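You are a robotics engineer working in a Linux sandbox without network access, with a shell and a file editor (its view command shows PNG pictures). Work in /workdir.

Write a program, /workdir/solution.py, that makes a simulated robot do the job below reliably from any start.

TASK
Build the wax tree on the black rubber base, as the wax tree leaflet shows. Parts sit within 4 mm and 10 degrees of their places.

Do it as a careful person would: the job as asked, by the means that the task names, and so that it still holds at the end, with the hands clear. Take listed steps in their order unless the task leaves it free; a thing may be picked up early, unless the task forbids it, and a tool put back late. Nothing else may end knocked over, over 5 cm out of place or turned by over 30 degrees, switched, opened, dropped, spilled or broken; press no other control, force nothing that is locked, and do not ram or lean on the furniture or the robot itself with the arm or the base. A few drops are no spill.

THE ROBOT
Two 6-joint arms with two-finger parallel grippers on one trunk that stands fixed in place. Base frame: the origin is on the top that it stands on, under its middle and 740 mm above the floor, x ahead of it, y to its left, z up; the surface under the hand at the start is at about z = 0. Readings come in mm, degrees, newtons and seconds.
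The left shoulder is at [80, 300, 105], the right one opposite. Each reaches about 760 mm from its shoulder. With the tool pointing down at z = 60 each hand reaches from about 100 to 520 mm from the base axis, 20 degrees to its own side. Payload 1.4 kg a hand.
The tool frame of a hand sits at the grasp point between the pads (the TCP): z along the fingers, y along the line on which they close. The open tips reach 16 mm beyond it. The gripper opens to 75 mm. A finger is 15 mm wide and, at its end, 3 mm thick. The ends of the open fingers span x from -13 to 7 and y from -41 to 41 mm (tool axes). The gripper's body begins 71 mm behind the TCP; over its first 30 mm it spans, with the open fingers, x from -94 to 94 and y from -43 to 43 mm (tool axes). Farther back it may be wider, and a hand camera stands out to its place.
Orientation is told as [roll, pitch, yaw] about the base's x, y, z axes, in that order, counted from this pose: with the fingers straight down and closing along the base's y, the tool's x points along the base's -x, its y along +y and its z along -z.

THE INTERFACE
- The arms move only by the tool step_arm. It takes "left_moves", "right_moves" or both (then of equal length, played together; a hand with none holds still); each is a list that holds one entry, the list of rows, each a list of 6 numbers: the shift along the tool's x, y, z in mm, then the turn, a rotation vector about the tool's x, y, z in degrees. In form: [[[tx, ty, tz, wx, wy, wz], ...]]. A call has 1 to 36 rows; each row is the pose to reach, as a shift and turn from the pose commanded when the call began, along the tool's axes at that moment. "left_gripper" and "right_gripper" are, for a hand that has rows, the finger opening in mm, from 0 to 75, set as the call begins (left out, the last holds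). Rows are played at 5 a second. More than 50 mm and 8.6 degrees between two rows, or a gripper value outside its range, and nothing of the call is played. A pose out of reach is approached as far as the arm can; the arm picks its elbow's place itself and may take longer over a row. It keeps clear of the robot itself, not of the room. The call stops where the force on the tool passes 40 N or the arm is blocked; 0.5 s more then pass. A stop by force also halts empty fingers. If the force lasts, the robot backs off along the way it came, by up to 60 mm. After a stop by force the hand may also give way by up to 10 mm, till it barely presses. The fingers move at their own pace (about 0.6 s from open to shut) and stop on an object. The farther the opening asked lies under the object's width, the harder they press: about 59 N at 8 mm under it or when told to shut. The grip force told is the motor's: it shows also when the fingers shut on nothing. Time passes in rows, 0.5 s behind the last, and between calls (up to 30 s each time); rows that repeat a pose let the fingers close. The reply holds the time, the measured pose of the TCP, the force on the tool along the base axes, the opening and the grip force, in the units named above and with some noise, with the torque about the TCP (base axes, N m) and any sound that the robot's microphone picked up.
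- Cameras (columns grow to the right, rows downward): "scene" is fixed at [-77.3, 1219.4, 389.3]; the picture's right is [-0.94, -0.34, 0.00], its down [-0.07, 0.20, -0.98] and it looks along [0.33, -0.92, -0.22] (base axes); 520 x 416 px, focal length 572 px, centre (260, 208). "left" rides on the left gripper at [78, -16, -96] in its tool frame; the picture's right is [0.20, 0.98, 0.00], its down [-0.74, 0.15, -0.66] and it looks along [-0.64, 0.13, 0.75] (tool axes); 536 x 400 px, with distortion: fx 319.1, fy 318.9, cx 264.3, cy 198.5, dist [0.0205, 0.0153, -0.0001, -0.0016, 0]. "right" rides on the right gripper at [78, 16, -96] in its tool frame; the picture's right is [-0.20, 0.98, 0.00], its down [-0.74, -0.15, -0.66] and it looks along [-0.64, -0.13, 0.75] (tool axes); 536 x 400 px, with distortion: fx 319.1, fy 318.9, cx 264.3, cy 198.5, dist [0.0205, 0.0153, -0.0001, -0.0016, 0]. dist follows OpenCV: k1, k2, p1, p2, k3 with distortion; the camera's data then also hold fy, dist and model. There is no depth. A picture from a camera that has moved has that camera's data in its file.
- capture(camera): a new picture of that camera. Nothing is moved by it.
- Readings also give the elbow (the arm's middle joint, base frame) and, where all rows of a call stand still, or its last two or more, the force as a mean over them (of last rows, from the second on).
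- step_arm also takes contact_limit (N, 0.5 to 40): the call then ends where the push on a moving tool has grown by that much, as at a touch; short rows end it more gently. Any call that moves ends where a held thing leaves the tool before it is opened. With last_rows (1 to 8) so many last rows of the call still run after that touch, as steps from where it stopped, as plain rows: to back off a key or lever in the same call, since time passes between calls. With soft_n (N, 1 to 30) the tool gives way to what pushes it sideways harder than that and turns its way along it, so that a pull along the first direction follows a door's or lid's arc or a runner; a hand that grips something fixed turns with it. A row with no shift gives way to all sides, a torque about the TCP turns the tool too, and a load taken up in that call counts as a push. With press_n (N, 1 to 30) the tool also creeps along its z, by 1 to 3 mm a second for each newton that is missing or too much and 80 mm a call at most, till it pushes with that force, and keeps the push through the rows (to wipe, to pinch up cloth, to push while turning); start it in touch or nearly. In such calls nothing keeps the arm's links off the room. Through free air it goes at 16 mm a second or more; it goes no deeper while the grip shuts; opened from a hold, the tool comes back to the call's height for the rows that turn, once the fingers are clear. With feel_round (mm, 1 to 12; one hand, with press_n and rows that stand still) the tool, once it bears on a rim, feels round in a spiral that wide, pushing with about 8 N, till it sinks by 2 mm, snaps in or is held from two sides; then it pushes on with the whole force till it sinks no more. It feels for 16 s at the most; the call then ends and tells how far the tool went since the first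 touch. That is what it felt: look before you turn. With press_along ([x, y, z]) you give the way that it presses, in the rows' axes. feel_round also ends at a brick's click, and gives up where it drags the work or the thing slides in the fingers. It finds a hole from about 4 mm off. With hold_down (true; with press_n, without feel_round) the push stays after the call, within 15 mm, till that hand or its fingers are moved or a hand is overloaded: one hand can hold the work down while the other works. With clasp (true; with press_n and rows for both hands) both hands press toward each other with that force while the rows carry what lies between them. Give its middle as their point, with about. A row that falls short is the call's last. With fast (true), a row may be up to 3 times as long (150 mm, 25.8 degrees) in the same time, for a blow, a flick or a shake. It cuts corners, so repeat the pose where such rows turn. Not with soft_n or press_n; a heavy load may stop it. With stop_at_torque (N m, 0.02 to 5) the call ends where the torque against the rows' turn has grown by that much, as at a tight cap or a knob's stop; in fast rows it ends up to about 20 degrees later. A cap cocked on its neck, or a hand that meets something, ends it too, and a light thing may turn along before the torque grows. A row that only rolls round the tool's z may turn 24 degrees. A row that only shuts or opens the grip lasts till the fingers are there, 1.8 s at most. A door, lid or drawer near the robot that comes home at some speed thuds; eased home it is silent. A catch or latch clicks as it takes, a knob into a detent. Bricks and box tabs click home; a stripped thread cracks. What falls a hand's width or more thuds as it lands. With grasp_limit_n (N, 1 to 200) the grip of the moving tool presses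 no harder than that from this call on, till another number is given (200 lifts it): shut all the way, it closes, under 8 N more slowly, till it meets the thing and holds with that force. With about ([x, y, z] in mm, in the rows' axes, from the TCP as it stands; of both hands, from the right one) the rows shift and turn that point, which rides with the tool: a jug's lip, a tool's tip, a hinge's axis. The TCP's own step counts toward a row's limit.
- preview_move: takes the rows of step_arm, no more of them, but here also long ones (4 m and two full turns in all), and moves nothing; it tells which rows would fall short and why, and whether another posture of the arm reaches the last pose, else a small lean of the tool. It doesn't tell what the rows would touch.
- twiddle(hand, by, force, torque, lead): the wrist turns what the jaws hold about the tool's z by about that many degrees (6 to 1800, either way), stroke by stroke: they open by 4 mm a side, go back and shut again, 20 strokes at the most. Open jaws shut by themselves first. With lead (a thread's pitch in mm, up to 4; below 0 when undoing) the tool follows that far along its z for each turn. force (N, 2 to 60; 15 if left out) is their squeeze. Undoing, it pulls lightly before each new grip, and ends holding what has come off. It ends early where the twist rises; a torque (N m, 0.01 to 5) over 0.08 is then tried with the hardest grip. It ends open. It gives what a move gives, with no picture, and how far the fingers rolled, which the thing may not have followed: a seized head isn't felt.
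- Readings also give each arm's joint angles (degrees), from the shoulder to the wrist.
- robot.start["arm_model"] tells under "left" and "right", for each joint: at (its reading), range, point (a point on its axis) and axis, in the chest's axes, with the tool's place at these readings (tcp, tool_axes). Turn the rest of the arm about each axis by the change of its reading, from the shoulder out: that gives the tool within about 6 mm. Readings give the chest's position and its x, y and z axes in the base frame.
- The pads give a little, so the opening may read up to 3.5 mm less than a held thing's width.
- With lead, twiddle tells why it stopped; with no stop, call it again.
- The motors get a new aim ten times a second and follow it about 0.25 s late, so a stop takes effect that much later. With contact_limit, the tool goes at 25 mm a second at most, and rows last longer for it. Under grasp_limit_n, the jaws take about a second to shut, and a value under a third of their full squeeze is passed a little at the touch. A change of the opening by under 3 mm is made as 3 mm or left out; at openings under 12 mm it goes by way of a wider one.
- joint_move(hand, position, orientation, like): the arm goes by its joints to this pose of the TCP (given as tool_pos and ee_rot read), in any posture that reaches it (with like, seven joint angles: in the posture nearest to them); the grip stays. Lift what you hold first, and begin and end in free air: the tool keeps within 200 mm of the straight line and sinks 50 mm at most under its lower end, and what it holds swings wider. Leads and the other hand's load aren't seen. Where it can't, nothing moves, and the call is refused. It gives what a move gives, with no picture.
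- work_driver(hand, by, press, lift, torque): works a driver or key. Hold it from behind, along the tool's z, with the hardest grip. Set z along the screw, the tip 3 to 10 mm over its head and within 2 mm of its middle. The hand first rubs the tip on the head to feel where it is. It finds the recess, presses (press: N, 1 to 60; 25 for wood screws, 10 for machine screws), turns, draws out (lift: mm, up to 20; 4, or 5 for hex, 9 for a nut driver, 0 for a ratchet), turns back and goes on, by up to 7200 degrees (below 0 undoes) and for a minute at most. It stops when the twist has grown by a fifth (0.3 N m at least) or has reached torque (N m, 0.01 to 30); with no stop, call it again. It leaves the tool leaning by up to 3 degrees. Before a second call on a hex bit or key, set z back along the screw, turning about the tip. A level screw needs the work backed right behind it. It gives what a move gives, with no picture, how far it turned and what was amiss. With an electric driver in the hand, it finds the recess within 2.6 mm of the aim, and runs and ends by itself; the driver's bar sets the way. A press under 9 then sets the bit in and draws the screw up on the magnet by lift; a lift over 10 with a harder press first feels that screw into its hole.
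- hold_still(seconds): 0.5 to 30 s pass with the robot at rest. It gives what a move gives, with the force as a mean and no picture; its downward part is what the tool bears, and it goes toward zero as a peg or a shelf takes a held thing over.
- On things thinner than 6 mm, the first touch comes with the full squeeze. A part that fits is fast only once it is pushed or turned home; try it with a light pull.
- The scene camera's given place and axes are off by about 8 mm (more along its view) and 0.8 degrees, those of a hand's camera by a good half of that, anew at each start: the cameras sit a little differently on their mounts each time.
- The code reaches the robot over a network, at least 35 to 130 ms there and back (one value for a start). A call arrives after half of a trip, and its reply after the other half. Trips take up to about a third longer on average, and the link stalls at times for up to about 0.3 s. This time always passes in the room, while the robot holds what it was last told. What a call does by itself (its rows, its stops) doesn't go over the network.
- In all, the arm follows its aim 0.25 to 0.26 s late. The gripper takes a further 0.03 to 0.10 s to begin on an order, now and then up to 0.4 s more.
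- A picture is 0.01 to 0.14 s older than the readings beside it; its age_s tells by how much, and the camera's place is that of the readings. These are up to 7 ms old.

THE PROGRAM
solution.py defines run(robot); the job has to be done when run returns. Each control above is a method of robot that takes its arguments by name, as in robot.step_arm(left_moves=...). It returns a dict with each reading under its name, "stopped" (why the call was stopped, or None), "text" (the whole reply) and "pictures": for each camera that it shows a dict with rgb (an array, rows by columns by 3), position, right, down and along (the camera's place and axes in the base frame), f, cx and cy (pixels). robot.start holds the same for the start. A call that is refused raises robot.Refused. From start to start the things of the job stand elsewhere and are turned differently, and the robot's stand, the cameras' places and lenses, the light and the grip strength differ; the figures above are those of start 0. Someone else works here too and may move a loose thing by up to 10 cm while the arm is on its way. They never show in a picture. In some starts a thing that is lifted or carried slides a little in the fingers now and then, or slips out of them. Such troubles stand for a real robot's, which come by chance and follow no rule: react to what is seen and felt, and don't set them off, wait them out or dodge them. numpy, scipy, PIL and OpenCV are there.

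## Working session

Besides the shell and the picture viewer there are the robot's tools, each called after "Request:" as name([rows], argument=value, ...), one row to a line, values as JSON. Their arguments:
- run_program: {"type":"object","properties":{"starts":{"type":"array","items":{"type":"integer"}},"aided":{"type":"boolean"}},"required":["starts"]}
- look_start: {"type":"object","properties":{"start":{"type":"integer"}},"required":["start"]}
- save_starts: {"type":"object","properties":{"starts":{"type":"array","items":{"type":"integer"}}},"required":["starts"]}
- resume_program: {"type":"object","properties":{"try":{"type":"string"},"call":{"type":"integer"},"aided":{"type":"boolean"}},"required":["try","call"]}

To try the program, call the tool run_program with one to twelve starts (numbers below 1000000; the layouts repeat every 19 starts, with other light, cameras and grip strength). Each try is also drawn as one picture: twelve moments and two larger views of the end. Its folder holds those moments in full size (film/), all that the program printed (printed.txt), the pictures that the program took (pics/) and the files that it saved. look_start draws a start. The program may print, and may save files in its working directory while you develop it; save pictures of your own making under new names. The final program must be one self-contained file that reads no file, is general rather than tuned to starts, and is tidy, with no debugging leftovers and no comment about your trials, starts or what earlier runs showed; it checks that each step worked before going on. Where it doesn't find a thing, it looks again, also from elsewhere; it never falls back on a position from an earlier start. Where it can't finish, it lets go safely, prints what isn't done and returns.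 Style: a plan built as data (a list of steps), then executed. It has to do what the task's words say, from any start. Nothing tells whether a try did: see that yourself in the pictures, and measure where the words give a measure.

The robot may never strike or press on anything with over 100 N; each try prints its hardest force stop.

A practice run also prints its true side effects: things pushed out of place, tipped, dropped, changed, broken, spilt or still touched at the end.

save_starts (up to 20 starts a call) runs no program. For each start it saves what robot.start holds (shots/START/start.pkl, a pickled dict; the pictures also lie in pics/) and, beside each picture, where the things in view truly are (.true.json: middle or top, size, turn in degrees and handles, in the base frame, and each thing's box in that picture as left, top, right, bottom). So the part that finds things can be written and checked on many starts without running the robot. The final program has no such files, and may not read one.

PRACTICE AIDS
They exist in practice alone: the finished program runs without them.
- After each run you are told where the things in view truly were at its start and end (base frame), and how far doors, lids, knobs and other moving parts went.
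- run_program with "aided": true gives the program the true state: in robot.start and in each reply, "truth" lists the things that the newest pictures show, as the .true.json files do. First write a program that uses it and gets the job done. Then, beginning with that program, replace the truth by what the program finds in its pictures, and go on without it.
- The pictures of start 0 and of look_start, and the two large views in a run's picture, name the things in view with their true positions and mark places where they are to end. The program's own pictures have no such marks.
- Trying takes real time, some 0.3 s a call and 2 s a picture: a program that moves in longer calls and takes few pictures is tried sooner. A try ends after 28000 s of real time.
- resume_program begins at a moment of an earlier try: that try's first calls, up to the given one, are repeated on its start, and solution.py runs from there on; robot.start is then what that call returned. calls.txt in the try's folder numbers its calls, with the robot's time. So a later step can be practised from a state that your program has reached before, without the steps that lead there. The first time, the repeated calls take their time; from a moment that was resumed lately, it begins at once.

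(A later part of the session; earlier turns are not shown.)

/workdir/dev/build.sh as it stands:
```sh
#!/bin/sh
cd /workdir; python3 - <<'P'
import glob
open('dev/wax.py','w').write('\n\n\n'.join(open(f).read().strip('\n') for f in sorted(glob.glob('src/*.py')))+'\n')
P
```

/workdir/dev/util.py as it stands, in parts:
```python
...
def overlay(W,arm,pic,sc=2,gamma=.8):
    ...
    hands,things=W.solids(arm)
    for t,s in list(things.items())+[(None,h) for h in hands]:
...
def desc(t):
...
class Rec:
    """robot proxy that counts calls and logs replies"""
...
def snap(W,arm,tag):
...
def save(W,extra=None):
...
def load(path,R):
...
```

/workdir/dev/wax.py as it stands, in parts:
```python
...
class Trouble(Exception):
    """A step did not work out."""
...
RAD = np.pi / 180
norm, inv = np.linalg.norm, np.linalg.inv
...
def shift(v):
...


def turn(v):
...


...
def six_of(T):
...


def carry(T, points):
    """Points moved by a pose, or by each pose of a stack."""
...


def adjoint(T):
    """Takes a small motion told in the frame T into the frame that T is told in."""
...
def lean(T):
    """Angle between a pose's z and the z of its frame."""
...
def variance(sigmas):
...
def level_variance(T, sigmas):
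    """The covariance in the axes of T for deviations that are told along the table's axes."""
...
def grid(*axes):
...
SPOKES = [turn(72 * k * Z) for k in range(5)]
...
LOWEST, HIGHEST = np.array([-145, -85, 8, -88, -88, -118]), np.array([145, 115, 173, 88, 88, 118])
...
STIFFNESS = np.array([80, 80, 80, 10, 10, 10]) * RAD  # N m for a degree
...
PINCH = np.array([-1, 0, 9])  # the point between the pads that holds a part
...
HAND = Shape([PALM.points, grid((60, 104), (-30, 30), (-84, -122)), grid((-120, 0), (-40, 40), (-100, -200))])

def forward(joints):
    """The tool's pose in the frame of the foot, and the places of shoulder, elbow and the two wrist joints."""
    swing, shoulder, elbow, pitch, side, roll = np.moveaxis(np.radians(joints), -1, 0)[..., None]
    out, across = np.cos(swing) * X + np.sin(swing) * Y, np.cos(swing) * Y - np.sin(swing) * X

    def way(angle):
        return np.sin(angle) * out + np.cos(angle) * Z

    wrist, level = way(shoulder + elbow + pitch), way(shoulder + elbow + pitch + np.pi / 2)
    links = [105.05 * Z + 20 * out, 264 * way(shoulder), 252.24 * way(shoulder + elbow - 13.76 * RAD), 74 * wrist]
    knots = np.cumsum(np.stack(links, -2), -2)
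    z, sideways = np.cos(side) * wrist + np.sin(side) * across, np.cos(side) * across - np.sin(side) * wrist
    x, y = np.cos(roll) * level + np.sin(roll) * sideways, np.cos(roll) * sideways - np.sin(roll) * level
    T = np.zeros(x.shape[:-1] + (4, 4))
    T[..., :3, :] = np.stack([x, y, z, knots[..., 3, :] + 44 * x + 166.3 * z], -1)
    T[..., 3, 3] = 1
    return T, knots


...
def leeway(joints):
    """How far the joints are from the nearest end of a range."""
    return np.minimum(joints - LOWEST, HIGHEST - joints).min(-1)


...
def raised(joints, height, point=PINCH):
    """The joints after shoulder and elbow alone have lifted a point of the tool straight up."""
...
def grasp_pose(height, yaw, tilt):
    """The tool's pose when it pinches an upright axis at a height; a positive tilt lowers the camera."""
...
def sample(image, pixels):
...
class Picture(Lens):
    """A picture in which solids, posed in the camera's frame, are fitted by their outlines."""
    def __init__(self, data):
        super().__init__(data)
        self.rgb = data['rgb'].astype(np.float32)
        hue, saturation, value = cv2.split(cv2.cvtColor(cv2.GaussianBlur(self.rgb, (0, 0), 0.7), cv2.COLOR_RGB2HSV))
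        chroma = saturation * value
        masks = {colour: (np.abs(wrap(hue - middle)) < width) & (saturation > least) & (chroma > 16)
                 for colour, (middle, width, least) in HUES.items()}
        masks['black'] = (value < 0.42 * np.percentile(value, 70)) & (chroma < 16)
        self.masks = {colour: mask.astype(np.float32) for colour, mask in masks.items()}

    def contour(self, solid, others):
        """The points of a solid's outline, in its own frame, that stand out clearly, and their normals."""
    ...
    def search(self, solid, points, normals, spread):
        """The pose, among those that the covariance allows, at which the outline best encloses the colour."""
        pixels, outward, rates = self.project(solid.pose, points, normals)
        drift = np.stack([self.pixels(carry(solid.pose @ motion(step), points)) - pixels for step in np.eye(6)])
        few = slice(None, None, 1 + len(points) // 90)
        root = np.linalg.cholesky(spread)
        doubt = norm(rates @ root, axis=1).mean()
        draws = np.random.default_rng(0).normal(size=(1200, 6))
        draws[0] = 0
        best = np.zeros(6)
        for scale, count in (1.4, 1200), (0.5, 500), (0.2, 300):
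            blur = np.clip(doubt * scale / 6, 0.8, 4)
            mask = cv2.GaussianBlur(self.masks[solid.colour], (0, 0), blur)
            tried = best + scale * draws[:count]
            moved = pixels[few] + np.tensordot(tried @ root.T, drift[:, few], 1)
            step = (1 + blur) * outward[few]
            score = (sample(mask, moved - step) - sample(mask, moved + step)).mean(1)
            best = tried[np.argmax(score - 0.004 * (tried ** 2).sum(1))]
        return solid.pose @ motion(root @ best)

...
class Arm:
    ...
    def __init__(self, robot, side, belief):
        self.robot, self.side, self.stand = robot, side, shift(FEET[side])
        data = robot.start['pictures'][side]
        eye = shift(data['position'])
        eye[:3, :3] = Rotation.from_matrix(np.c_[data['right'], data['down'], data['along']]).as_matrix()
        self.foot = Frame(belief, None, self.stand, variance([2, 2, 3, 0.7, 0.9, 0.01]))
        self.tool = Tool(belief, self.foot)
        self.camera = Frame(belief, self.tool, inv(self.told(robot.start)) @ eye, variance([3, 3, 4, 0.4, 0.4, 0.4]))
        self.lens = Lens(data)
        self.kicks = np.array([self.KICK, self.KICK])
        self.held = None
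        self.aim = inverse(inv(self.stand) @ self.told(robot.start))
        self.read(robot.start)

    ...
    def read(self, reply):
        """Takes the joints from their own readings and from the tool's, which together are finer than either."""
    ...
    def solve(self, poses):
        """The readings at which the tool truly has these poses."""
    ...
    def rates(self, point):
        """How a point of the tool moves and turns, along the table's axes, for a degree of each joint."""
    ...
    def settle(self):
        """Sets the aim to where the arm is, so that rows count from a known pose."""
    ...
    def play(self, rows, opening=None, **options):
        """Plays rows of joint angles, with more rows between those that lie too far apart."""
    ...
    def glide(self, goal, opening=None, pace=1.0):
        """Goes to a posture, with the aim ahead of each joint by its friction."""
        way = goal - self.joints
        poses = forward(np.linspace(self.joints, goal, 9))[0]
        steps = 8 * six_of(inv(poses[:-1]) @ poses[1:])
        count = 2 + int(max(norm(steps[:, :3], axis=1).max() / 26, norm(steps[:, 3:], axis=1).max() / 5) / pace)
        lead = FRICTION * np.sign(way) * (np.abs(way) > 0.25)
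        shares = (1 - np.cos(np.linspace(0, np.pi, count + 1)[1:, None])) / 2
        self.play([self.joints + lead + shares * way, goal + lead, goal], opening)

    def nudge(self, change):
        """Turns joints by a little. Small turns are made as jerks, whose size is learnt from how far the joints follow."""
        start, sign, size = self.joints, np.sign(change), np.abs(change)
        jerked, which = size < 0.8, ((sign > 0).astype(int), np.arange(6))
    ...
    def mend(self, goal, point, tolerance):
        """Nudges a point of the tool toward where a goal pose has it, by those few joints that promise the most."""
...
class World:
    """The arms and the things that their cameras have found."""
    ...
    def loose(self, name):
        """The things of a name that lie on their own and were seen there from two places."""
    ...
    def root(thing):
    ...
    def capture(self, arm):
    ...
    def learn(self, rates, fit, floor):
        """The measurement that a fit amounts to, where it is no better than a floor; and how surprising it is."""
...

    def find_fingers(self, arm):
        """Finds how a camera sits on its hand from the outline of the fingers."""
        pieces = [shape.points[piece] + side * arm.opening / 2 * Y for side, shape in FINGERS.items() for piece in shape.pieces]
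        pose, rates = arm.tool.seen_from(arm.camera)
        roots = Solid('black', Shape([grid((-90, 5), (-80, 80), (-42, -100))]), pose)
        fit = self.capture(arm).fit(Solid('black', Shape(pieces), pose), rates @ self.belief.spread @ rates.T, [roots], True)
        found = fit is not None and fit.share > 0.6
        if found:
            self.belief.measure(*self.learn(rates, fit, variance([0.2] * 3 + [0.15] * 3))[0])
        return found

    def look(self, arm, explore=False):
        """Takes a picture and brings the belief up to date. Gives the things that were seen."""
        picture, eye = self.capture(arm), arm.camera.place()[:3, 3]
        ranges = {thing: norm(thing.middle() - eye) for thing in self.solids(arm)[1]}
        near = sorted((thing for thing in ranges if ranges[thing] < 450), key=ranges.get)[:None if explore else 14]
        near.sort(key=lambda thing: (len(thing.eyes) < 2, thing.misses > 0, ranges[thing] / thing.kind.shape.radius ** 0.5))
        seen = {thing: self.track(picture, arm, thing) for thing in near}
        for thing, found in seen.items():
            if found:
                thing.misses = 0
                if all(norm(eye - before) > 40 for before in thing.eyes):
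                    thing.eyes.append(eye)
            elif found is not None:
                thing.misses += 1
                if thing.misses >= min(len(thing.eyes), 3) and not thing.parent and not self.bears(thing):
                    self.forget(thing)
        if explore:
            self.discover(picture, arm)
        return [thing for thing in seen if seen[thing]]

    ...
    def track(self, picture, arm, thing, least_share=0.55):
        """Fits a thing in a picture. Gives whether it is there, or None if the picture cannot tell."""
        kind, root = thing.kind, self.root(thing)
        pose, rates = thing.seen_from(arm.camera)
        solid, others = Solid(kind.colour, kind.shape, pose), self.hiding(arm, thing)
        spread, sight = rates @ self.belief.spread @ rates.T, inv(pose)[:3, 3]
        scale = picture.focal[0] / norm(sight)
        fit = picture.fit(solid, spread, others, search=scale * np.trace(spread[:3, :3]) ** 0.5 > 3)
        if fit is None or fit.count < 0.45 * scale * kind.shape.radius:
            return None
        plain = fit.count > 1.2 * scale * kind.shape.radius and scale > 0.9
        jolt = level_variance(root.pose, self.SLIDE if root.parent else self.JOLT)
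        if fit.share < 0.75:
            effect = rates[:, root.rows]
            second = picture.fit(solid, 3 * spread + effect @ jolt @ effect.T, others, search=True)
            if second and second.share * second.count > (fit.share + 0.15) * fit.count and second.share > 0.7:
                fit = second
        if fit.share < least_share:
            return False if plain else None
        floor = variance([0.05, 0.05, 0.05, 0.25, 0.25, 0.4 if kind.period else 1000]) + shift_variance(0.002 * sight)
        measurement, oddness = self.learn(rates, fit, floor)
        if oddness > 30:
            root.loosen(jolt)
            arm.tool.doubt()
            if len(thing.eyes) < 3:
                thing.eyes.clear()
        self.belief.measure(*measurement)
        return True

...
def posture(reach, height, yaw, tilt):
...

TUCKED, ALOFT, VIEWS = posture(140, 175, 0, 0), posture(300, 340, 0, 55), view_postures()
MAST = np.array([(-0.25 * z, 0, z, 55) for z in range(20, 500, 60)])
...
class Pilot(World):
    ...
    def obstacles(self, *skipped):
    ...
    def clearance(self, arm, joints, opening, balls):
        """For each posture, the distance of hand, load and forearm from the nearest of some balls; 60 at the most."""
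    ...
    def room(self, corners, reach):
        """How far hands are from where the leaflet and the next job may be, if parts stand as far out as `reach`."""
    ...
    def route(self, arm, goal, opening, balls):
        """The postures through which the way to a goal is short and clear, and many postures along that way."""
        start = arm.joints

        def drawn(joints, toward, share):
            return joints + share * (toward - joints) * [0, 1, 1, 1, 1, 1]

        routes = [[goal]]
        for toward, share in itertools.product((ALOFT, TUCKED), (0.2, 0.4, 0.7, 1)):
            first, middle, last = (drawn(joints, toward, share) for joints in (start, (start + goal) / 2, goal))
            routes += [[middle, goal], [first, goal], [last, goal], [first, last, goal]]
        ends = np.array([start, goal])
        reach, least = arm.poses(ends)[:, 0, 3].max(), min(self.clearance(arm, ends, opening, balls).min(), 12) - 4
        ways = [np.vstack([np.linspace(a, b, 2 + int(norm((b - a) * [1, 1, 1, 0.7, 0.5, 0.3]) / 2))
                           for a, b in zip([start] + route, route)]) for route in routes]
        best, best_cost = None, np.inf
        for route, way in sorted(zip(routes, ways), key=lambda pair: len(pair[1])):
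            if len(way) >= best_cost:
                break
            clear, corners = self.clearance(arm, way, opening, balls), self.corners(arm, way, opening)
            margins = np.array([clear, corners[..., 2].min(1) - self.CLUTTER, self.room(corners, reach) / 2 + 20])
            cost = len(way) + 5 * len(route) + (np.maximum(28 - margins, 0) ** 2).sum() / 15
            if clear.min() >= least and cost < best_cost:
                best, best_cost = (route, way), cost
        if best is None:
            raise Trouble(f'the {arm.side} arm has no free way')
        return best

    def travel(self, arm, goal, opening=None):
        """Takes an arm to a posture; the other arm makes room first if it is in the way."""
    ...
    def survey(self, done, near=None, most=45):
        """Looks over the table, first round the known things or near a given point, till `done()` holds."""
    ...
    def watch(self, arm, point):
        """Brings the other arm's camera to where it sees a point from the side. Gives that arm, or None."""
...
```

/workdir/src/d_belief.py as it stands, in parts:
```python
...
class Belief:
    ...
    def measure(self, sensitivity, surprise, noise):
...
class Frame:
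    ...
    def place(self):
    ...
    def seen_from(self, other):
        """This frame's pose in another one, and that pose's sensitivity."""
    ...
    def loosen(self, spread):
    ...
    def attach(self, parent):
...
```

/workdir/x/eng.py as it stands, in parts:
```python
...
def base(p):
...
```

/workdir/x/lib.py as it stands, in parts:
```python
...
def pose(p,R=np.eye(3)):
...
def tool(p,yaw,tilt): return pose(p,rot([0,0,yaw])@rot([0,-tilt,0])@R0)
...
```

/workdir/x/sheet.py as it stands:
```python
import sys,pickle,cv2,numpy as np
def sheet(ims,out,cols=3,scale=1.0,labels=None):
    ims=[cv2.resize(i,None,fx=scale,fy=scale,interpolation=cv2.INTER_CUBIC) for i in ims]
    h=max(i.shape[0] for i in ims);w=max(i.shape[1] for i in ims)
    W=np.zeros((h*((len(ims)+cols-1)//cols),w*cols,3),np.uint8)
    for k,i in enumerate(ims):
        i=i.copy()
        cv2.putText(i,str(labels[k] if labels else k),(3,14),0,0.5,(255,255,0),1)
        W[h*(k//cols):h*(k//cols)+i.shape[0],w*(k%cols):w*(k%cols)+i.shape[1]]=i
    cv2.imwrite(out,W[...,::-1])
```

```bash
cd /workdir/dev && cat > t.py <<'E'
from util import *
from scipy.optimize import minimize
import re
L=pickle.load(open('../runs/013_start19/log.pkl','rb'))
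Q=np.array([q for c,q,t in L]);bad=np.array([t!='every row is in reach' for c,q,t in L])
T,K=forward(Q)
def seg(p,a,b):
    a,b=a[:,None],b[:,None]
    t=np.clip(((p-a)*(b-a)).sum(-1)/((b-a)**2).sum(-1),0,1)[...,None];return norm(p-a-t*(b-a),axis=-1)
def gap(x,raw=False):
    B=x[:12].reshape(3,4);B=np.r_[B,B[1:]*[1,-1,1,1]];p=carry(T,B[:,:3])
    g=np.minimum(seg(p,K[:,0],K[:,1]),seg(p,K[:,0],K[:,0]*0)-x[12])-B[:,3]
    return g if raw else g.min(1)
x0=np.array([86,-16,-105,48, -30,40,-75,50, 0,40,0,45,5.])
r=minimize(lambda x:np.logaddexp(0,gap(x)*np.where(bad,1,-1)/1.5).sum()+((x-x0)**2).sum()/400,x0,method='Powell')
r=minimize(lambda x:np.logaddexp(0,gap(x)*np.where(bad,1,-1)/1.5).sum()+((x-x0)**2).sum()/400,r.x)
print(r.x);g=gap(r.x);print(np.sort(g[bad])[-10:],np.sort(g[~bad])[:10],np.bincount(gap(r.x,True)[bad].argmin(1)))
for c in[(140,175,0,10),(150,170,0,10),(150,190,0,15),(130,190,0,20)]:
    T,K=forward(posture(*c)[None]);print(c,posture(*c),gap(r.x),carry(T[0],HAND.points)[:,0].max())
ims=[]
for s in range(19):
    class R: pass
    R.start=pickle.load(open(f'../shots/{s}/start.pkl','rb'));R.capture=lambda camera:R.start
    W=World(R);of=Picture.fit;o=[]
    def fit(*a):
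        f=of(*a);o.append(round(f.share,2));return f
    Picture.fit=fit
    for a in W.arms:
        c=a.camera.pose;ok=W.find_fingers(a);o.append(six_of(inv(c)@a.camera.pose))
        if o[-2]<.8 and len(ims)<6: ims+=[overlay(W,a,W.lastpic,1),cv2.cvtColor((W.lastpic.masks['black']*255).astype(np.uint8)[::-1,::-1],cv2.COLOR_GRAY2RGB)]
    Picture.fit=of;print(s,*o)
sheet(ims,'../v/a.png',2)
E
python3 t.py
```

```text
[  84.34  -13.6  -114.61   52.58  -13.77   44.62  -77.42   61.23   -3.77   43.74   -5.66   45.46   11.12]
[-3.4  -3.27 -2.82 -2.66 -2.38 -2.31 -1.9  -0.52 -0.25  0.65] [-1.22 -0.02  0.56  2.17  2.38  2.53  2.98  3.17  3.18  3.55] [28 16 10  8 15]
(140, 175, 0, 10) [  0.   -26.51 110.17  86.34   0.     0.  ] [40.32] 238.26447124275737
(150, 170, 0, 10) [  0.   -24.8  110.48  84.32   0.     0.  ] [42.71] 248.26447124275737
(150, 190, 0, 15) [  0.   -27.79 107.37  85.42   0.     0.  ] [47.11] 236.73389741222437
(130, 190, 0, 20) [  0.   -36.26 111.34  84.92   0.     0.  ] [40.05] 204.54322625102526
0 0.92 [-1.18  6.23 -3.64  0.13 -0.54 -0.24] 0.92 [-0.94 -0.74  5.55  0.01  0.51  0.1 ]
1 0.99 [-1.12 -0.51  0.53  0.52 -0.33  0.44] 0.24 [ 0.  0.  0.  0. -0.  0.]
2 0.89 [-3.83 -1.43  5.75 -0.16 -0.41  0.14] 0.23 [ 0. -0.  0.  0.  0. -0.]
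3 0.98 [-1.54 -0.19 -0.79 -0.12 -0.08  0.19] 0.52 [ 0.  0.  0. -0. -0.  0.]
4 0.99 [-3.38 -0.05  1.72 -0.02 -0.58  0.37] 0.21 [-0.  0.  0.  0. -0. -0.]
5 0.99 [-1.53  1.5   7.3  -0.01 -0.17 -0.23] 0.15 [-0. -0.  0. -0.  0. -0.]
6 0.99 [ 2.64  2.12  4.04 -0.05  0.03  0.51] 0.77 [-1.01  0.98 -6.93 -0.12 -0.1  -0.23]
7 0.91 [-0.11  3.96 -2.31  0.02 -0.29 -0.08] 0.95 [ 0.33 -1.25 -1.4   0.12  0.14 -0.3 ]
8 0.89 [-1.58  4.02  5.7   0.31 -0.17  0.07] 0.6 [-0.97 -4.01 -2.86 -0.01  0.3   0.26]
9 0.94 [-1.96 -1.01 -3.23  0.13 -0.18  0.3 ] 0.65 [ 0.24 -2.72 -8.19  0.18  0.   -0.2 ]
10 0.98 [-1.97  0.62 -0.56  0.48 -0.51 -0.25] 0.92 [-1.96  1.47 -0.18  0.09  0.2  -0.18]
11 0.98 [ 1.68  1.03  0.3  -0.08 -0.21  0.05] 0.97 [ 0.49  2.74 -0.85 -0.52  0.25 -0.62]
12 0.95 [-0.02  1.33 -0.74 -0.14 -0.2   0.3 ] 0.88 [ 2.01  1.06  1.43  0.1   0.29 -0.15]
13 0.86 [-5.58 -0.74 -1.3  -0.05 -0.22  0.54] 0.23 [-0. -0.  0. -0.  0. -0.]
14 0.94 [-0.3  -0.67 11.02 -0.06 -0.43  0.24] 0.39 [ 0. -0.  0. -0. -0.  0.]
15 0.99 [ 0.78  1.68 -1.75 -0.06 -0.09  0.44] 0.93 [ 2.48  0.1   2.17 -0.06  0.17  0.05]
16 0.96 [ 4.93 -2.99  8.52  0.15 -0.34 -0.01] 0.95 [ 0.16  3.44  3.03  0.13  0.14 -0.46]
17 0.98 [ 3.89 -1.68  8.75 -0.03 -0.14  0.18] 0.91 [ 1.16 -0.3  -1.12  0.05  0.12  0.17]
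18 0.99 [-0.78 -3.37 -0.04 -0.01 -0.34  0.18] 0.86 [-2.69 -1.88 -4.54  0.08 -0.08 -0.12]
```

View /workdir/v/a.png

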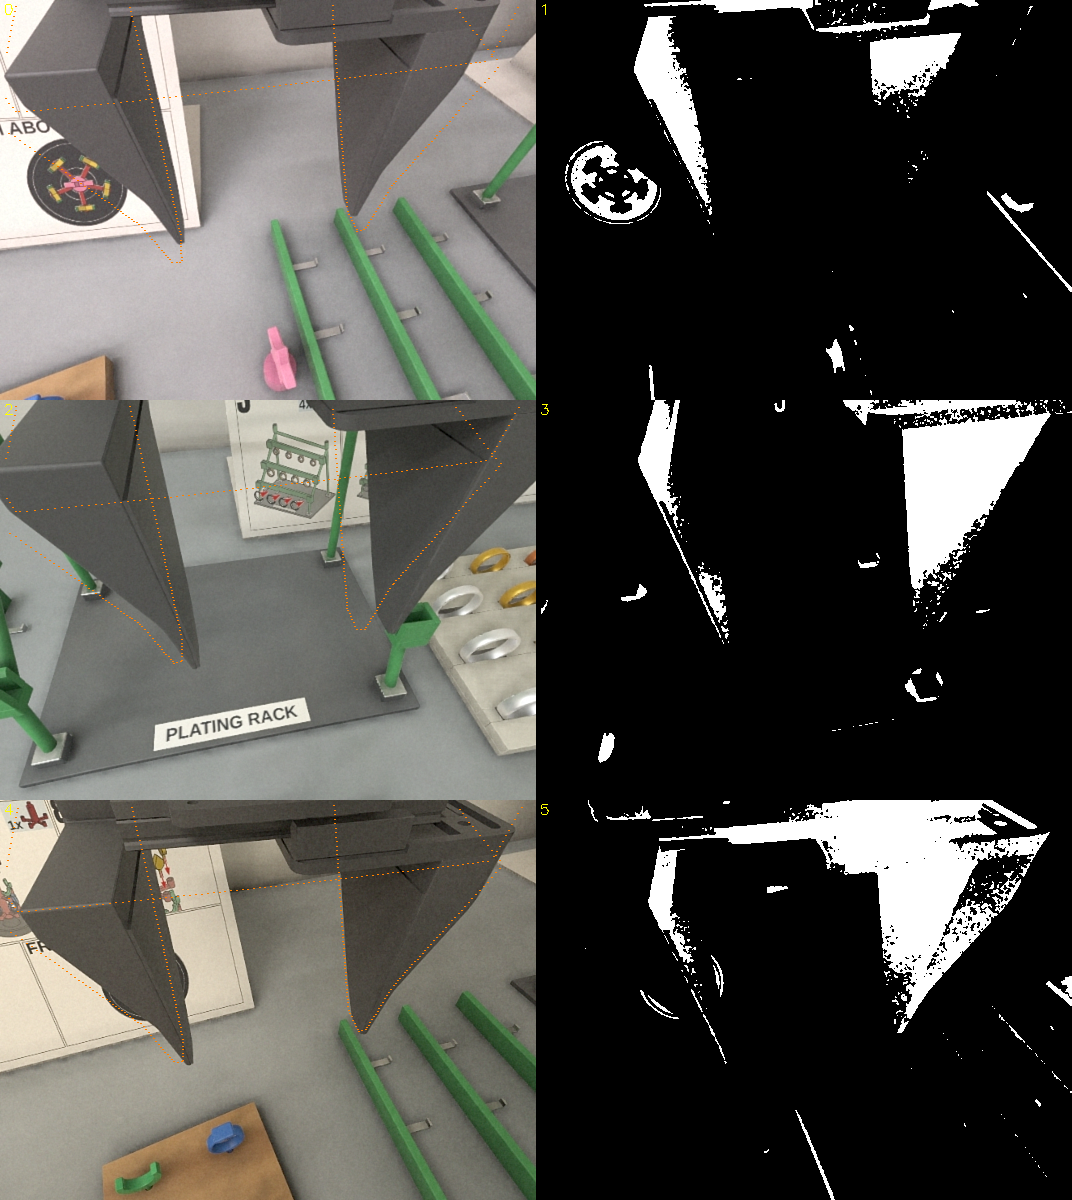

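```bash
cd /workdir && cat > dev/ed.py <<'E'
def ed(f,*pairs):
    f='/workdir/src/'+[x for x in __import__('os').listdir('/workdir/src') if x.startswith(f)][0]
    s=open(f).read()
    for a,b in zip(pairs[::2],pairs[1::2]):
        assert s.count(a)==1,(f,s.count(a),a)
        s=s.replace(a,b)
    open(f,'w').write(s)
E
cd dev; python3 - <<'E'
from ed import ed
ed('e_','''        self.masks = {colour: mask.astype(np.float32) for colour, mask in masks.items()}
''','''        self.masks = {colour: mask.astype(np.float32) for colour, mask in masks.items()}
        self.likeness = {**self.masks, 'black': -4 * np.log(value + 10)}
''','''cv2.GaussianBlur(self.masks[solid.colour], (0, 0), blur)''','''cv2.GaussianBlur(self.likeness[solid.colour], (0, 0), blur)''',
'''score = (sample(mask, moved - step) - sample(mask, moved + step)).mean(1)''','''score = np.clip(sample(mask, moved - step) - sample(mask, moved + step), -0.5, 1).mean(1)''',
'''for scale, count in (1.4, 1200), (0.5, 500), (0.2, 300):
            blur = np.clip(doubt * scale / 6, 0.8, 4)''','''for scale, count in (1.3, 1500), (0.5, 600), (0.2, 300), (0.1, 200):
            blur = np.clip(doubt * scale / 6, 0.8, 5)''','size=(1200, 6)','size=(1500, 6)')
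ed('g_','''    def find_fingers(self, arm):''','''    def find_fingers(self, picture, arm):''','''self.capture(arm).fit(''','picture.fit(',
'''        found = fit is not None and fit.share > 0.6
        if found:
            self.belief.measure(*self.learn(rates, fit, variance([0.2] * 3 + [0.15] * 3))[0])
        return found
''','''        if fit and fit.share > 0.72:
            self.belief.measure(*self.learn(rates, fit, variance([0.3] * 3 + [0.25] * 3))[0])
            arm.finger_fits += 1
''','''        picture, eye = self.capture(arm), arm.camera.place()[:3, 3]
''','''        picture = self.capture(arm)
        if arm.finger_fits < 3 and arm.opening > 70:
            self.find_fingers(picture, arm)
        eye = arm.camera.place()[:3, 3]
''')
ed('f_','[3, 3, 4, 0.4','[3, 3, 5, 0.4','''        self.held = None
''','''        self.held, self.finger_fits = None, 0
''','''        self.play([self.joints + lead + shares * way, goal + lead, goal], opening)
''','''        self.play([self.joints + lead + shares * way, goal + lead, goal], opening)
        if np.abs(self.joints - goal).max() > 2.5:
            self.settle()
            raise Trouble(f'the {self.side} arm fell short')
''')
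ed('c_','''    """How far the joints are from the nearest end of a range."""
    return np.minimum(joints - LOWEST, HIGHEST - joints).min(-1)
''','''    """About how many degrees are left till a joint's range ends or the hand meets its own arm."""
    T, knots = forward(joints)
    balls = np.einsum('...ij,kj->...ki', T[..., :3, :3], SELF_BALLS[:, :3]) + T[..., None, :3, 3] - knots[..., :1, :]
    left = np.minimum(joints - LOWEST, HIGHEST - joints).min(-1)
    for link, girth in (knots[..., 1:2, :] - knots[..., :1, :], 0), (-knots[..., :1, :], 11):
        along = np.clip((balls * link).sum(-1) / (link * link).sum(-1), 0, 1)[..., None]
        left = np.minimum(left, (norm(balls - along * link, axis=-1) - SELF_BALLS[:, 3] - girth).min(-1) / 3)
    return left
''','''

def forward''','''SELF_BALLS = np.array([(x, side * y, z, r) for side in (-1, 1)  # the robot keeps these off the axes of its own links
                       for x, y, z, r in [(84, 14, -115, 53), (-14, 45, -77, 62), (-4, 44, -6, 46)]])


def forward''')
ed('h_','posture(140, 175, 0, 0)','posture(150, 180, 0, 14)','''if clear.min() >= least and cost < best_cost:''','''if clear.min() >= least and leeway(way).min() >= min(leeway(ends).min(), 3) - 1 and cost < best_cost:''')
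E
./build.sh; cat > t.py <<'E'
from util import *
for s in range(19):
    class R: pass
    R.start=pickle.load(open(f'../shots/{s}/start.pkl','rb'));R.capture=lambda camera:R.start
    W=World(R);of=Picture.fit;o=[]
    def fit(*a):
        f=of(*a);o.append(round(f.share,2));return f
    Picture.fit=fit
    for a in W.arms:
        c=a.camera.pose;ok=W.find_fingers(W.capture(a),a);o.append(six_of(inv(c)@a.camera.pose))
    Picture.fit=of;print(s,*o)
E
python3 t.py
```

```text
0 0.92 [-1.36  6.07 -3.63  0.07 -0.45 -0.18] 0.89 [-0.7  -0.73  5.62  0.05  0.41  0.09]
1 0.99 [-1.11 -0.67  0.47  0.43 -0.32  0.38] 0.91 [-0.97 -5.75 -8.54  0.09  0.21 -0.33]
2 0.89 [-3.92 -1.37  5.73 -0.16 -0.37  0.11] 0.85 [ 8.6  -0.64  8.77 -0.59  0.48 -0.18]
3 0.99 [-1.44 -0.16 -0.89 -0.13 -0.12  0.17] 0.81 [ 2.64  1.59 -7.31 -0.32  0.07  0.02]
4 0.99 [-3.41 -0.04  1.77  0.01 -0.54  0.33] 0.81 [-1.87  5.03 -0.09 -0.2   0.14 -0.1 ]
5 0.99 [-1.48  1.47  7.21 -0.04 -0.19 -0.18] 0.84 [-2.8  -4.39 -8.78  0.01 -0.39  0.05]
6 0.99 [ 2.54  2.06  3.98 -0.08  0.06  0.4 ] 0.74 [-1.04  0.96 -7.1  -0.18 -0.08 -0.19]
7 0.88 [-0.12  3.86 -2.23  0.03 -0.28 -0.04] 0.95 [ 0.23 -1.24 -1.35  0.14  0.16 -0.28]
8 0.89 [-1.62  3.84  5.6   0.19 -0.15  0.05] 0.61 [ 0.  0.  0.  0.  0. -0.]
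9 0.94 [-1.93 -1.07 -3.3   0.07 -0.19  0.26] 0.59 [ 0. -0.  0.  0.  0.  0.]
10 0.98 [-1.96  0.41 -0.65  0.36 -0.5  -0.18] 0.95 [-1.88  1.4  -0.23  0.05  0.16 -0.15]
11 0.98 [ 1.52  1.02  0.37 -0.06 -0.14  0.03] 0.97 [ 0.77  2.86 -0.79 -0.45  0.14 -0.48]
12 0.95 [-0.07  1.35 -0.74 -0.13 -0.17  0.25] 0.88 [ 2.03  0.97  1.43  0.07  0.27 -0.12]
13 0.88 [-5.58 -0.68 -1.35 -0.05 -0.22  0.43] 0.98 [ 4.88  1.47 11.84 -0.32  0.38  0.08]
14 0.93 [-0.29 -0.66 10.95 -0.07 -0.42  0.22] 0.9 [3.61 0.57 2.74 0.26 0.46 0.13]
15 0.99 [ 0.79  1.67 -1.75 -0.05 -0.08  0.37] 0.92 [ 2.41  0.09  2.09 -0.07  0.19  0.03]
16 0.97 [ 4.62 -2.99  8.46  0.12 -0.22 -0.02] 0.96 [ 0.23  3.28  2.98  0.07  0.12 -0.37]
17 0.98 [ 3.93 -1.63  8.84  0.02 -0.15  0.18] 0.92 [ 1.24 -0.28 -1.21  0.04  0.09  0.16]
18 0.99 [-1.06 -3.3  -0.01  0.   -0.22  0.13] 0.87 [-2.92 -1.85 -4.4   0.13 -0.01 -0.15]
```

```bash
cd /workdir && cat > src/i_skills.py <<'E'
# ---------------------------------------------------------------- picking and putting

Transfer = namedtuple('Transfer', 'cost arm thing grasp width seat')
TILTS = range(-60, 76, 5)


class Seat(namedtuple('Seat', 'parent pose')):
    """Where a part belongs: a pose on another thing, or on the table."""

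    def place(self):
        return self.parent.place() @ self.pose if self.parent else self.pose

    def turns(self, kind):
        """The seats in which a part of this kind looks as it does in this one."""
        return [Seat(self.parent, self.pose @ turn(yaw * Z)) for yaw in range(0, 360, kind.period or 20)]


class Fitter(Pilot):
    """Takes parts and sets them into their seats."""

    ROOM_TO_PICK, ROOM_TO_LET_GO = 24, 11  # how much wider than a part the fingers open

    def hold_costs(self, arm, poses, opening, balls):
        """How awkward it is to work in each pose; infinite where it can't be done."""
        joints = arm.solve(poses)
        costs, left = np.full(poses.shape[:-2], np.inf), leeway(joints)
        can = left > 4
        if can.any():
            clear, corners = self.clearance(arm, joints[can], opening, balls), self.corners(arm, joints[can], opening)
            body, places = carry(poses[can], HAND.points)[..., 2].min(1), poses[can][:, :3, 3]
            cost = (30 / left[can] + np.maximum(9 - clear, 0) ** 2 / 3 + np.maximum(40 - body, 0) ** 2 / 40
                    + np.minimum(self.room(corners, places[:, 0]), 0) ** 2 / 100
                    + 3 * (norm(places - arm.stand[:3, 3], axis=1) / 400) ** 2)
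            costs[can] = np.where((clear > 1) & (body > 6) & (corners[..., 2].min(1) > 0.5), cost, np.inf)
        return costs

    def transfers(self, things, seats):
        """For each seat the easiest way to get one of the things into it with one grasp, or None."""
        kind, best = things[0].kind, [None] * len(seats)
        for arm, grip in itertools.product(self.arms, kind.grips):
            choices = grid(grip.headings, TILTS)
            grasps = np.array([grasp_pose(grip.height, yaw, tilt) for yaw, tilt in choices])
            picks = np.array([self.hold_costs(arm, thing.place() @ grasps, grip.width + self.ROOM_TO_PICK, self.obstacles(thing))
                              for thing in things]) + grip.cost + ((choices[:, 1] - 22) / 14) ** 2
            possible = np.isfinite(picks).any(0)
            grasps, picks = grasps[possible], picks[:, possible]
            for i, seat in enumerate(seats if possible.any() else []):
                turns = seat.turns(kind)
                poses = np.array([turned.place() for turned in turns])[:, None] @ grasps
                costs = self.hold_costs(arm, poses, grip.width + self.ROOM_TO_LET_GO, self.obstacles()) + picks.min(0)
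                way, grasp = np.unravel_index(costs.argmin(), costs.shape)
                if costs.min() < (best[i].cost if best[i] else np.inf):
                    best[i] = Transfer(costs.min(), arm, things[picks[:, grasp].argmin()], grasps[grasp], grip.width, turns[way])
        return best

    def servo(self, arm, look, goal, point, tolerance, patience=25):
        """Nudges the tool till `look()` shows a point of it at `goal()`. The tolerance widens as the tries go by."""
        for tries in range(patience):
            look()
            if norm(arm.miss(goal(), point) / tolerance) < 1.2 + tries / patience:
                return
            arm.mend(goal(), point, tolerance)
        raise Trouble(f'the {arm.side} hand does not come to rest at its goal')

    def pick(self, arm, thing, grasp, width):
        def goal():
            return thing.place() @ grasp

        def look():
            self.look(arm)
            if thing.misses or thing not in self.things:
                raise Trouble(f'the {thing.name} is not where it was')

        self.travel(arm, raised(arm.solve(goal()), 65), width + self.ROOM_TO_PICK)
        for height in 32, 2:
            look()
            arm.glide(raised(arm.solve(goal()), height))
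        self.servo(arm, look, goal, PINCH, [0.9, 0.9, 1.3, 2, 2, 3])
        arm.grip(0)
        thing.attach(arm.tool)
        arm.held = thing
        thing.loosen(self.slide(thing, [0.4, 1.2, 0.4, 2, 1.5, 3]))
        look()
        arm.glide(raised(arm.joints, 55), pace=0.4)
        look()
E
cd dev; python3 - <<'E'
from ed import ed
ed('g_','''    def forget(self''','''    @staticmethod
    def slide(thing, sigmas):
        """The covariance for a held thing that shifts and turns between the pads, along the tool's axes."""
        effect = adjoint(inv(thing.pose) @ shift(PINCH))
        return effect @ variance(sigmas) @ effect.T

    def forget(self''','level_variance(root.pose, self.SLIDE if root.parent else self.JOLT)','self.slide(root, self.SLIDE) if root.parent else level_variance(root.pose, self.JOLT)')
E
cat >> util.py <<'E'
def instrument(R,every=True):
    ol=World.look;oln=World.learn;ot=World.track;notes=[]
    def learn(s,rates,fit,floor):
        o=oln(s,rates,fit,floor);notes.append(f'{fit.share:.2f}/{fit.count}/{o[1]:.0f}');return o
    def track(s,p,arm,t,*a):
        n=len(notes);r=ot(s,p,arm,t,*a)
        if len(notes)>n: notes[-1]=t.name[:2]+('*' if t.parent and not isinstance(t.parent,Thing) else '')+notes[-1]
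        elif r is False: notes.append(t.name[:2]+'MISS')
        return r
    def look(s,arm,explore=False):
        notes.clear();before=list(s.things);seen=ol(s,arm,explore)
        o=f"{R.n} t{R.last['time_s']} look {arm.side[0]} "+' '.join(notes)
        new=[desc(t) for t in s.things if t not in before];lost=[desc(t) for t in before if t not in s.things]
        if new:o+=f' NEW {new}'
        if lost:o+=f' LOST {lost}'
        print(o)
        f=getattr(World,'focus',None)
        if f and f[0] in s.things:
            t,seat=f;M,H=t.seen_from(seat.parent);print('      in seat',six_of(inv(seat.pose)@M),'sd',np.sqrt(np.diag(H@s.belief.spread@H.T))[:3],'base',six_of(s.root(seat.parent).pose) if seat.parent else '')
        if every: snap(s,arm,'')
        return seen
    World.look=look;World.learn=learn;World.track=track
    on=Arm.nudge;og=Arm.glide;om=Arm.miss;ogr=Arm.grip
    def nudge(a,c):
        q=a.joints;on(a,c);print('      nudge',c,'got',a.joints-q,'F',a.force)
    def glide(a,g,*b,**k):
        try: og(a,g,*b,**k)
        finally: print('      glide',a.side,g.round(),'err',a.joints-g,a.tool.place()[:3,3].round(),'F',a.force)
    def miss(a,*b):
        m=om(a,*b);print('      miss',m);return m
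    def grip(a,*b,**k):
        ogr(a,*b,**k);print('      grip',b,a.opening,R.last[a.side+'_gripper_force'])
    Arm.nudge=nudge;Arm.glide=glide;Arm.miss=miss;Arm.grip=grip
E
./build.sh; cd ..; cat > solution.py <<'E'
import sys; sys.path.insert(0,'/workdir/dev')
from util import *
NEED=dict(base=1,button=1,wheel=3,star=1,ring=5,crescent=5,drop=5)
def put(W,arm,seat,width):
    thing=arm.held;d=thing.kind.depth;World.focus=(thing,seat)
    goal=lambda h:seat.place()@shift(h*Z)@inv(thing.pose)
    tip=thing.pose[:3,3];base=W.root(seat.parent)
    W.travel(arm,raised(arm.solve(goal(d)),28,tip));W.look(arm)
    o=W.watch(arm,carry(seat.place(),(d+5)*Z))
    def look():
        W.look(arm)
        if o:W.look(o)
    W.look(o)
    arm.glide(raised(arm.solve(goal(d)),7,tip))
    W.servo(arm,look,lambda:goal(d+2),tip,[.35,.35,1.2,1.2,1.2,2.5])
    save(W,(arm,seat,width,o))
    for i in range(6):
        h=(inv(seat.place())@thing.place())[2,3]
        c=raised(arm.joints,-min(6,h+3),tip)-arm.joints;c[np.abs(c)<.1]=0
        arm.nudge(c)
        base.loosen(variance([.5,.5,.1,.3,.3,.5]));thing.loosen(W.slide(thing,[.3,.05,.3,.5,1,.5]));look()
        if h<1:break
    for F in(6,12,20):
        q=arm.joints;lead=arm.rates(tip)[2]*-F/1000/RAD/STIFFNESS
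        arm.play([q+lead*s for s in(.3,.6,1,1,1)]);print('PUSH',F,lead,arm.joints-q,arm.force)
        base.loosen(variance([.5,.5,.1,.3,.3,.5]));thing.loosen(W.slide(thing,[.3,.05,.3,.5,1,.5]));look()
        arm.play([arm.joints]*2)
    arm.grip(width+11);thing.attach(seat.parent);arm.held=None
    base.loosen(variance([.5,.5,.1,.3,.3,.5]));thing.loosen(variance([.5,.5,1,1,1,2]));look()
    arm.glide(raised(arm.joints,50),pace=.5);look();World.focus=None
def run(robot):
    R=Rec(robot);W=Fitter(R);instrument(R)
    for a in W.arms:
        a.settle();W.look(a,True)
    print(W.survey(lambda:all(len(W.loose(k))>=n for k,n in NEED.items())))
    save(W)
    top=W.loose('base')[0]
    try:
      for name,pose in(('button',shift(8*Z)),('wheel',shift(30*Z)),('ring',None),('ring',None)):
        seats=[Seat(top,pose)] if pose is not None else [Seat(top,T@shift([0,31,3.4])) for T in SPOKES]
        seats=[s for s in seats if not any(t.parent is top and norm(t.pose[:2,3]-s.pose[:2,3])<10 for t in W.things)]
        t0=time.time();T=W.transfers(W.loose(name),seats);print('COSTS',[t and round(t.cost,1) for t in T],time.time()-t0)
        t=min(T,key=lambda t:t.cost) if len(seats)==5 else max(T,key=lambda t:t.cost)
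        print('TRANSFER',t.arm.side,desc(t.thing),t.width,180-lean(t.grasp))
        W.pick(t.arm,t.thing,t.grasp,t.width);print('in hand',six_of(t.grasp@t.thing.pose));save(W,t)
        put(W,t.arm,t.seat,t.width)
        if pose is not None: top=t.thing
    except Trouble as e: print('TROUBLE',e)
    print('\n'*60+' '*3000)
E
```

```text
(no output)
```

Request:
run_program(starts=[19], aided=true)

```text
start 19: the program crashed; ended at 38 s after 23 calls; force stops 0; side effects: none; picture: runs/014_start19/film.png
truly, at the start (base frame, mm): rubber sprue base middle [385.0, 41.0, 13.0], turned 142.0 degrees; wax sprue button middle [147.0, 178.0, 21.0], turned -57.0 degrees; wax runner wheel middle [281.0, 267.0, 29.0], turned -57.0 degrees; wax ring pattern middle [292.0, -172.0, 24.0], turned -96.0 degrees; wax ring pattern middle [338.0, -177.0, 24.0], turned -96.0 degrees; wax ring pattern middle [384.0, -181.0, 24.0], turned -96.0 degrees; wax ring pattern middle [430.0, -186.0, 24.0], turned -96.0 degrees; wax ring pattern middle [475.0, -190.0, 24.0], turned -96.0 degrees; wax runner wheel middle [416.0, 433.0, 29.0], turned -86.0 degrees; wax crescent pattern middle [297.0, -122.0, 20.0], turned -96.0 degrees; wax crescent pattern middle [343.0, -127.0, 20.0], turned -96.0 degrees; wax crescent pattern middle [389.0, -132.0, 20.0], turned -96.0 degrees; wax crescent pattern middle [435.0, -136.0, 20.0], turned -96.0 degrees; wax crescent pattern middle [480.0, -141.0, 20.0], turned -96.0 degrees; wax runner wheel middle [419.0, 335.0, 29.0], turned -81.0 degrees; wax drop pattern middle [244.0, 166.0, 24.0], turned -87.0 degrees
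truly, at the end (base frame, mm): rubber sprue base middle [385.0, 41.0, 13.0], turned 142.0 degrees; wax sprue button middle [147.0, 178.0, 21.0], turned -57.0 degrees; wax runner wheel middle [281.0, 267.0, 29.0], turned -57.0 degrees; wax ring pattern middle [292.0, -172.0, 24.0], turned -96.0 degrees; wax ring pattern middle [338.0, -177.0, 24.0], turned -96.0 degrees; wax ring pattern middle [384.0, -181.0, 24.0], turned -96.0 degrees; wax ring pattern middle [430.0, -186.0, 24.0], turned -96.0 degrees; wax ring pattern middle [475.0, -190.0, 24.0], turned -96.0 degrees; wax runner wheel middle [416.0, 433.0, 29.0], turned -86.0 degrees; wax crescent pattern middle [297.0, -122.0, 20.0], turned -96.0 degrees; wax crescent pattern middle [343.0, -127.0, 20.0], turned -96.0 degrees; wax crescent pattern middle [389.0, -132.0, 20.0], turned -96.0 degrees; wax crescent pattern middle [435.0, -136.0, 20.0], turned -96.0 degrees; wax crescent pattern middle [480.0, -141.0, 20.0], turned -96.0 degrees; wax runner wheel middle [419.0, 335.0, 29.0], turned -81.0 degrees; wax drop pattern middle [244.0, 166.0, 24.0], turned -87.0 degrees
  0.13  0.01] [185. 147. 129.] F [-0.5 -0.2  0.8]
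14 t18.9 look l wh1.00/32/2 dr1.00/24/3 dr0.94/18/0 dr0.95/20/1 0.80/41/2 1.00/28/1 1.00/30/1 NEW ['button(153.7,177.6,-0.0 y0 l0.0 e1 m0)', 'drop(250.0,164.8,5.0 y93 l0.0 e1 m0)', 'drop(296.0,167.7,5.0 y92 l0.0 e1 m0)']
      glide left [-44. -16. 105.  82.   4. -23.] err [ 0.14 -0.29  0.15  0.1  -0.17 -0.25] [193. 159. 180.] F [-0.5  0.5  0.1]
16 t22.0 look l wh0.98/124/2 wh0.98/90/2 st0.98/46/0 dr1.00/22/2 dr1.00/19/2 dr0.90/21/1 dr0.96/26/1 dr1.00/25/1 1.00/53/0 NEW ['base(392.5,40.3,0.0 y0 l0.0 e1 m0)']
      glide left [-60.  -8. 112.  80.  -3. -39.] err [0.15 0.2  0.31 0.2  0.25 0.41] [125. 113. 126.] F [0.4 1.1 0.4]
18 t24.5 look l wh0.98/82/0 dr1.00/18/2 st0.96/47/1 bu1.00/45/1 ba1.00/44/1
      glide left [  0. -28. 110.  84.   0.   0.] err [-0.29 -0.3  -0.12  0.18  0.21 -0.39] [211. 298. 193.] F [-0.4 -1.  -0.4]
      glide right [ 36.  18.  83.  82.  -3. -43.] err [-0.22  0.5   0.16  0.02  0.17  0.19] [ 333. -149.  124.] F [-0.3 -0.4 -1.3]
21 t32.5 look r 0.97/130/0 ba0.94/88/3 ri0.98/51/15 ri1.00/70/2 ri0.99/73/12 0.98/42/1 0.98/42/1 0.96/47/2 0.95/42/1 0.92/51/2 1.00/49/1 0.98/59/1 NEW ['crescent(486.5,-142.6,5.0 y84 l0.0 e1 m0)', 'crescent(440.5,-137.8,5.0 y83 l0.0 e1 m0)', 'crescent(395.0,-133.0,5.0 y83 l0.1 e1 m0)', 'crescent(348.9,-128.0,5.0 y84 l0.0 e1 m0)', 'crescent(302.8,-122.9,5.0 y84 l0.0 e1 m0)', 'ring(343.3,-178.1,5.0 y84 l0.0 e1 m0)', 'ring(297.4,-173.0,5.0 y84 l0.0 e1 m0)']
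      glide right [39.  8. 94. 69. -4. 24.] err [-0.09  0.29  0.17 -0.01  0.06 -0.37] [ 301. -106.  126.] F [0.7 0.3 0.4]
23 t37.9 look r 0.76/132/1 ba1.00/69/3 ri0.87/68/2 ri0.99/73/2 cr1.00/54/0 ri1.00/80/4 cr0.98/50/1 cr0.94/49/2 cr0.95/44/1 cr0.86/36/1
True
CHECKPOINT 23
COSTS [None] 0.277055025100708
Traceback (most recent call last):
  File "solution.py", line 43, in run
    t=min(T,key=lambda t:t.cost) if len(seats)==5 else max(T,key=lambda t:t.cost)
                                                       ~~~^^^^^^^^^^^^^^^^^^^^^^^
  File "solution.py", line 43, in <lambda>
    t=min(T,key=lambda t:t.cost) if len(seats)==5 else max(T,key=lambda t:t.cost)
                                                                          ^^^^^^
AttributeError: 'NoneType' object has no attribute 'cost'
```

```bash
cd /workdir/dev; python3 - <<'E'
from ed import ed
ed('h_','points[:, 2] - 15)','norm(np.maximum(folded * [1, -1, 1] - [6.4, 0, 15], 0), axis=1))')
ed('b_','[(0, 0, 10, 17)]','[(0, 0, 15, 12)]')
E
./build.sh; cat > t.py <<'E'
from util import *
class R: pass
W,_=load('../runs/014_start19/ck_23.pkl',R)
b=W.loose('base')[0]
for name,pose in(('button',shift(8*Z)),('wheel',shift(38*Z)),('wheel',shift(130*Z)),('star',shift(176*Z))):
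    t0=time.time();t=W.transfers(W.loose(name),[Seat(b,pose)])[0];print(time.time()-t0,t.cost,t.arm.side,desc(t.thing),180-lean(t.grasp),t.arm.solve(t.thing.place()@t.grasp),t.arm.solve(t.seat.place()@t.grasp))
E
python3 t.py
```

```text
0.3174314498901367 10.197397841997457 left button(154.5,176.5,-0.0 y0 l0.0 e2 m0) 10.000000000000028 [-54.13 -24.07 143.78  54.7   -8.45  46.64] [-37.39  35.42  76.69  59.91  -1.36   3.86]
0.2287895679473877 6.1797729014590015 left wheel(290.1,267.4,-0.0 y52 l0.1 e5 m0) 25.00000000000003 [ -0.59 -14.17 136.7   44.9  -21.82  58.34] [-37.54  19.5   93.41  44.11  -0.89   3.76]
0.19635653495788574 7.224690504853081 left wheel(290.1,267.4,-0.0 y52 l0.1 e5 m0) 30.0 [  2.93 -16.4  139.32  42.77 -26.8   60.79] [-37.54  14.86  80.03  57.13  -0.75   3.81]
0.027712583541870117 9.350929478485046 left star(346.2,347.6,-0.0 y41 l0.1 e4 m0) 35.0 [  1.61  -9.79 138.26  25.44  19.74 -28.35] [-43.39  18.28  66.61  70.24  21.66 -32.64]
```

Request:
run_program(starts=[19], aided=true)

```text
start 19: the program ran to its end; ended at 207 s after 231 calls; force stops 0; side effects: none; picture: runs/015_start19/film.png
truly, at the start (base frame, mm): rubber sprue base middle [385.0, 41.0, 13.0], turned 142.0 degrees; wax sprue button middle [147.0, 178.0, 21.0], turned -57.0 degrees; wax runner wheel middle [281.0, 267.0, 29.0], turned -57.0 degrees; wax ring pattern middle [292.0, -172.0, 24.0], turned -96.0 degrees; wax ring pattern middle [338.0, -177.0, 24.0], turned -96.0 degrees; wax ring pattern middle [384.0, -181.0, 24.0], turned -96.0 degrees; wax ring pattern middle [430.0, -186.0, 24.0], turned -96.0 degrees; wax ring pattern middle [475.0, -190.0, 24.0], turned -96.0 degrees; wax runner wheel middle [416.0, 433.0, 29.0], turned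 -86.0 degrees; wax crescent pattern middle [297.0, -122.0, 20.0], turned -96.0 degrees; wax crescent pattern middle [343.0, -127.0, 20.0], turned -96.0 degrees; wax crescent pattern middle [389.0, -132.0, 20.0], turned -96.0 degrees; wax crescent pattern middle [435.0, -136.0, 20.0], turned -96.0 degrees; wax crescent pattern middle [480.0, -141.0, 20.0], turned -96.0 degrees; wax runner wheel middle [419.0, 335.0, 29.0], turned -81.0 degrees; wax drop pattern middle [244.0, 166.0, 24.0], turned -87.0 degrees
truly, at the end (base frame, mm): rubber sprue base middle [384.0, 42.0, 13.0], turned 142.0 degrees; wax sprue button middle [384.0, 42.0, 29.0], turned 2.0 degrees; wax runner wheel middle [453.0, 15.0, 21.0], turned -166.0 degrees; wax ring pattern middle [292.0, -172.0, 24.0], turned -96.0 degrees; wax ring pattern middle [338.0, -177.0, 24.0], turned -96.0 degrees; wax ring pattern middle [384.0, -181.0, 24.0], turned -96.0 degrees; wax ring pattern middle [430.0, -186.0, 24.0], turned -96.0 degrees; wax ring pattern middle [475.0, -190.0, 24.0], turned -96.0 degrees; wax runner wheel middle [416.0, 433.0, 29.0], turned -86.0 degrees; wax crescent pattern middle [297.0, -122.0, 20.0], turned -96.0 degrees; wax crescent pattern middle [343.0, -127.0, 20.0], turned -96.0 degrees; wax crescent pattern middle [389.0, -132.0, 20.0], turned -96.0 degrees; wax crescent pattern middle [435.0, -136.0, 20.0], turned -96.0 degrees; wax crescent pattern middle [480.0, -141.0, 20.0], turned -96.0 degrees; wax runner wheel middle [419.0, 335.0, 29.0], turned -81.0 degrees; wax drop pattern middle [244.0, 166.0, 24.0], turned -87.0 degrees
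```

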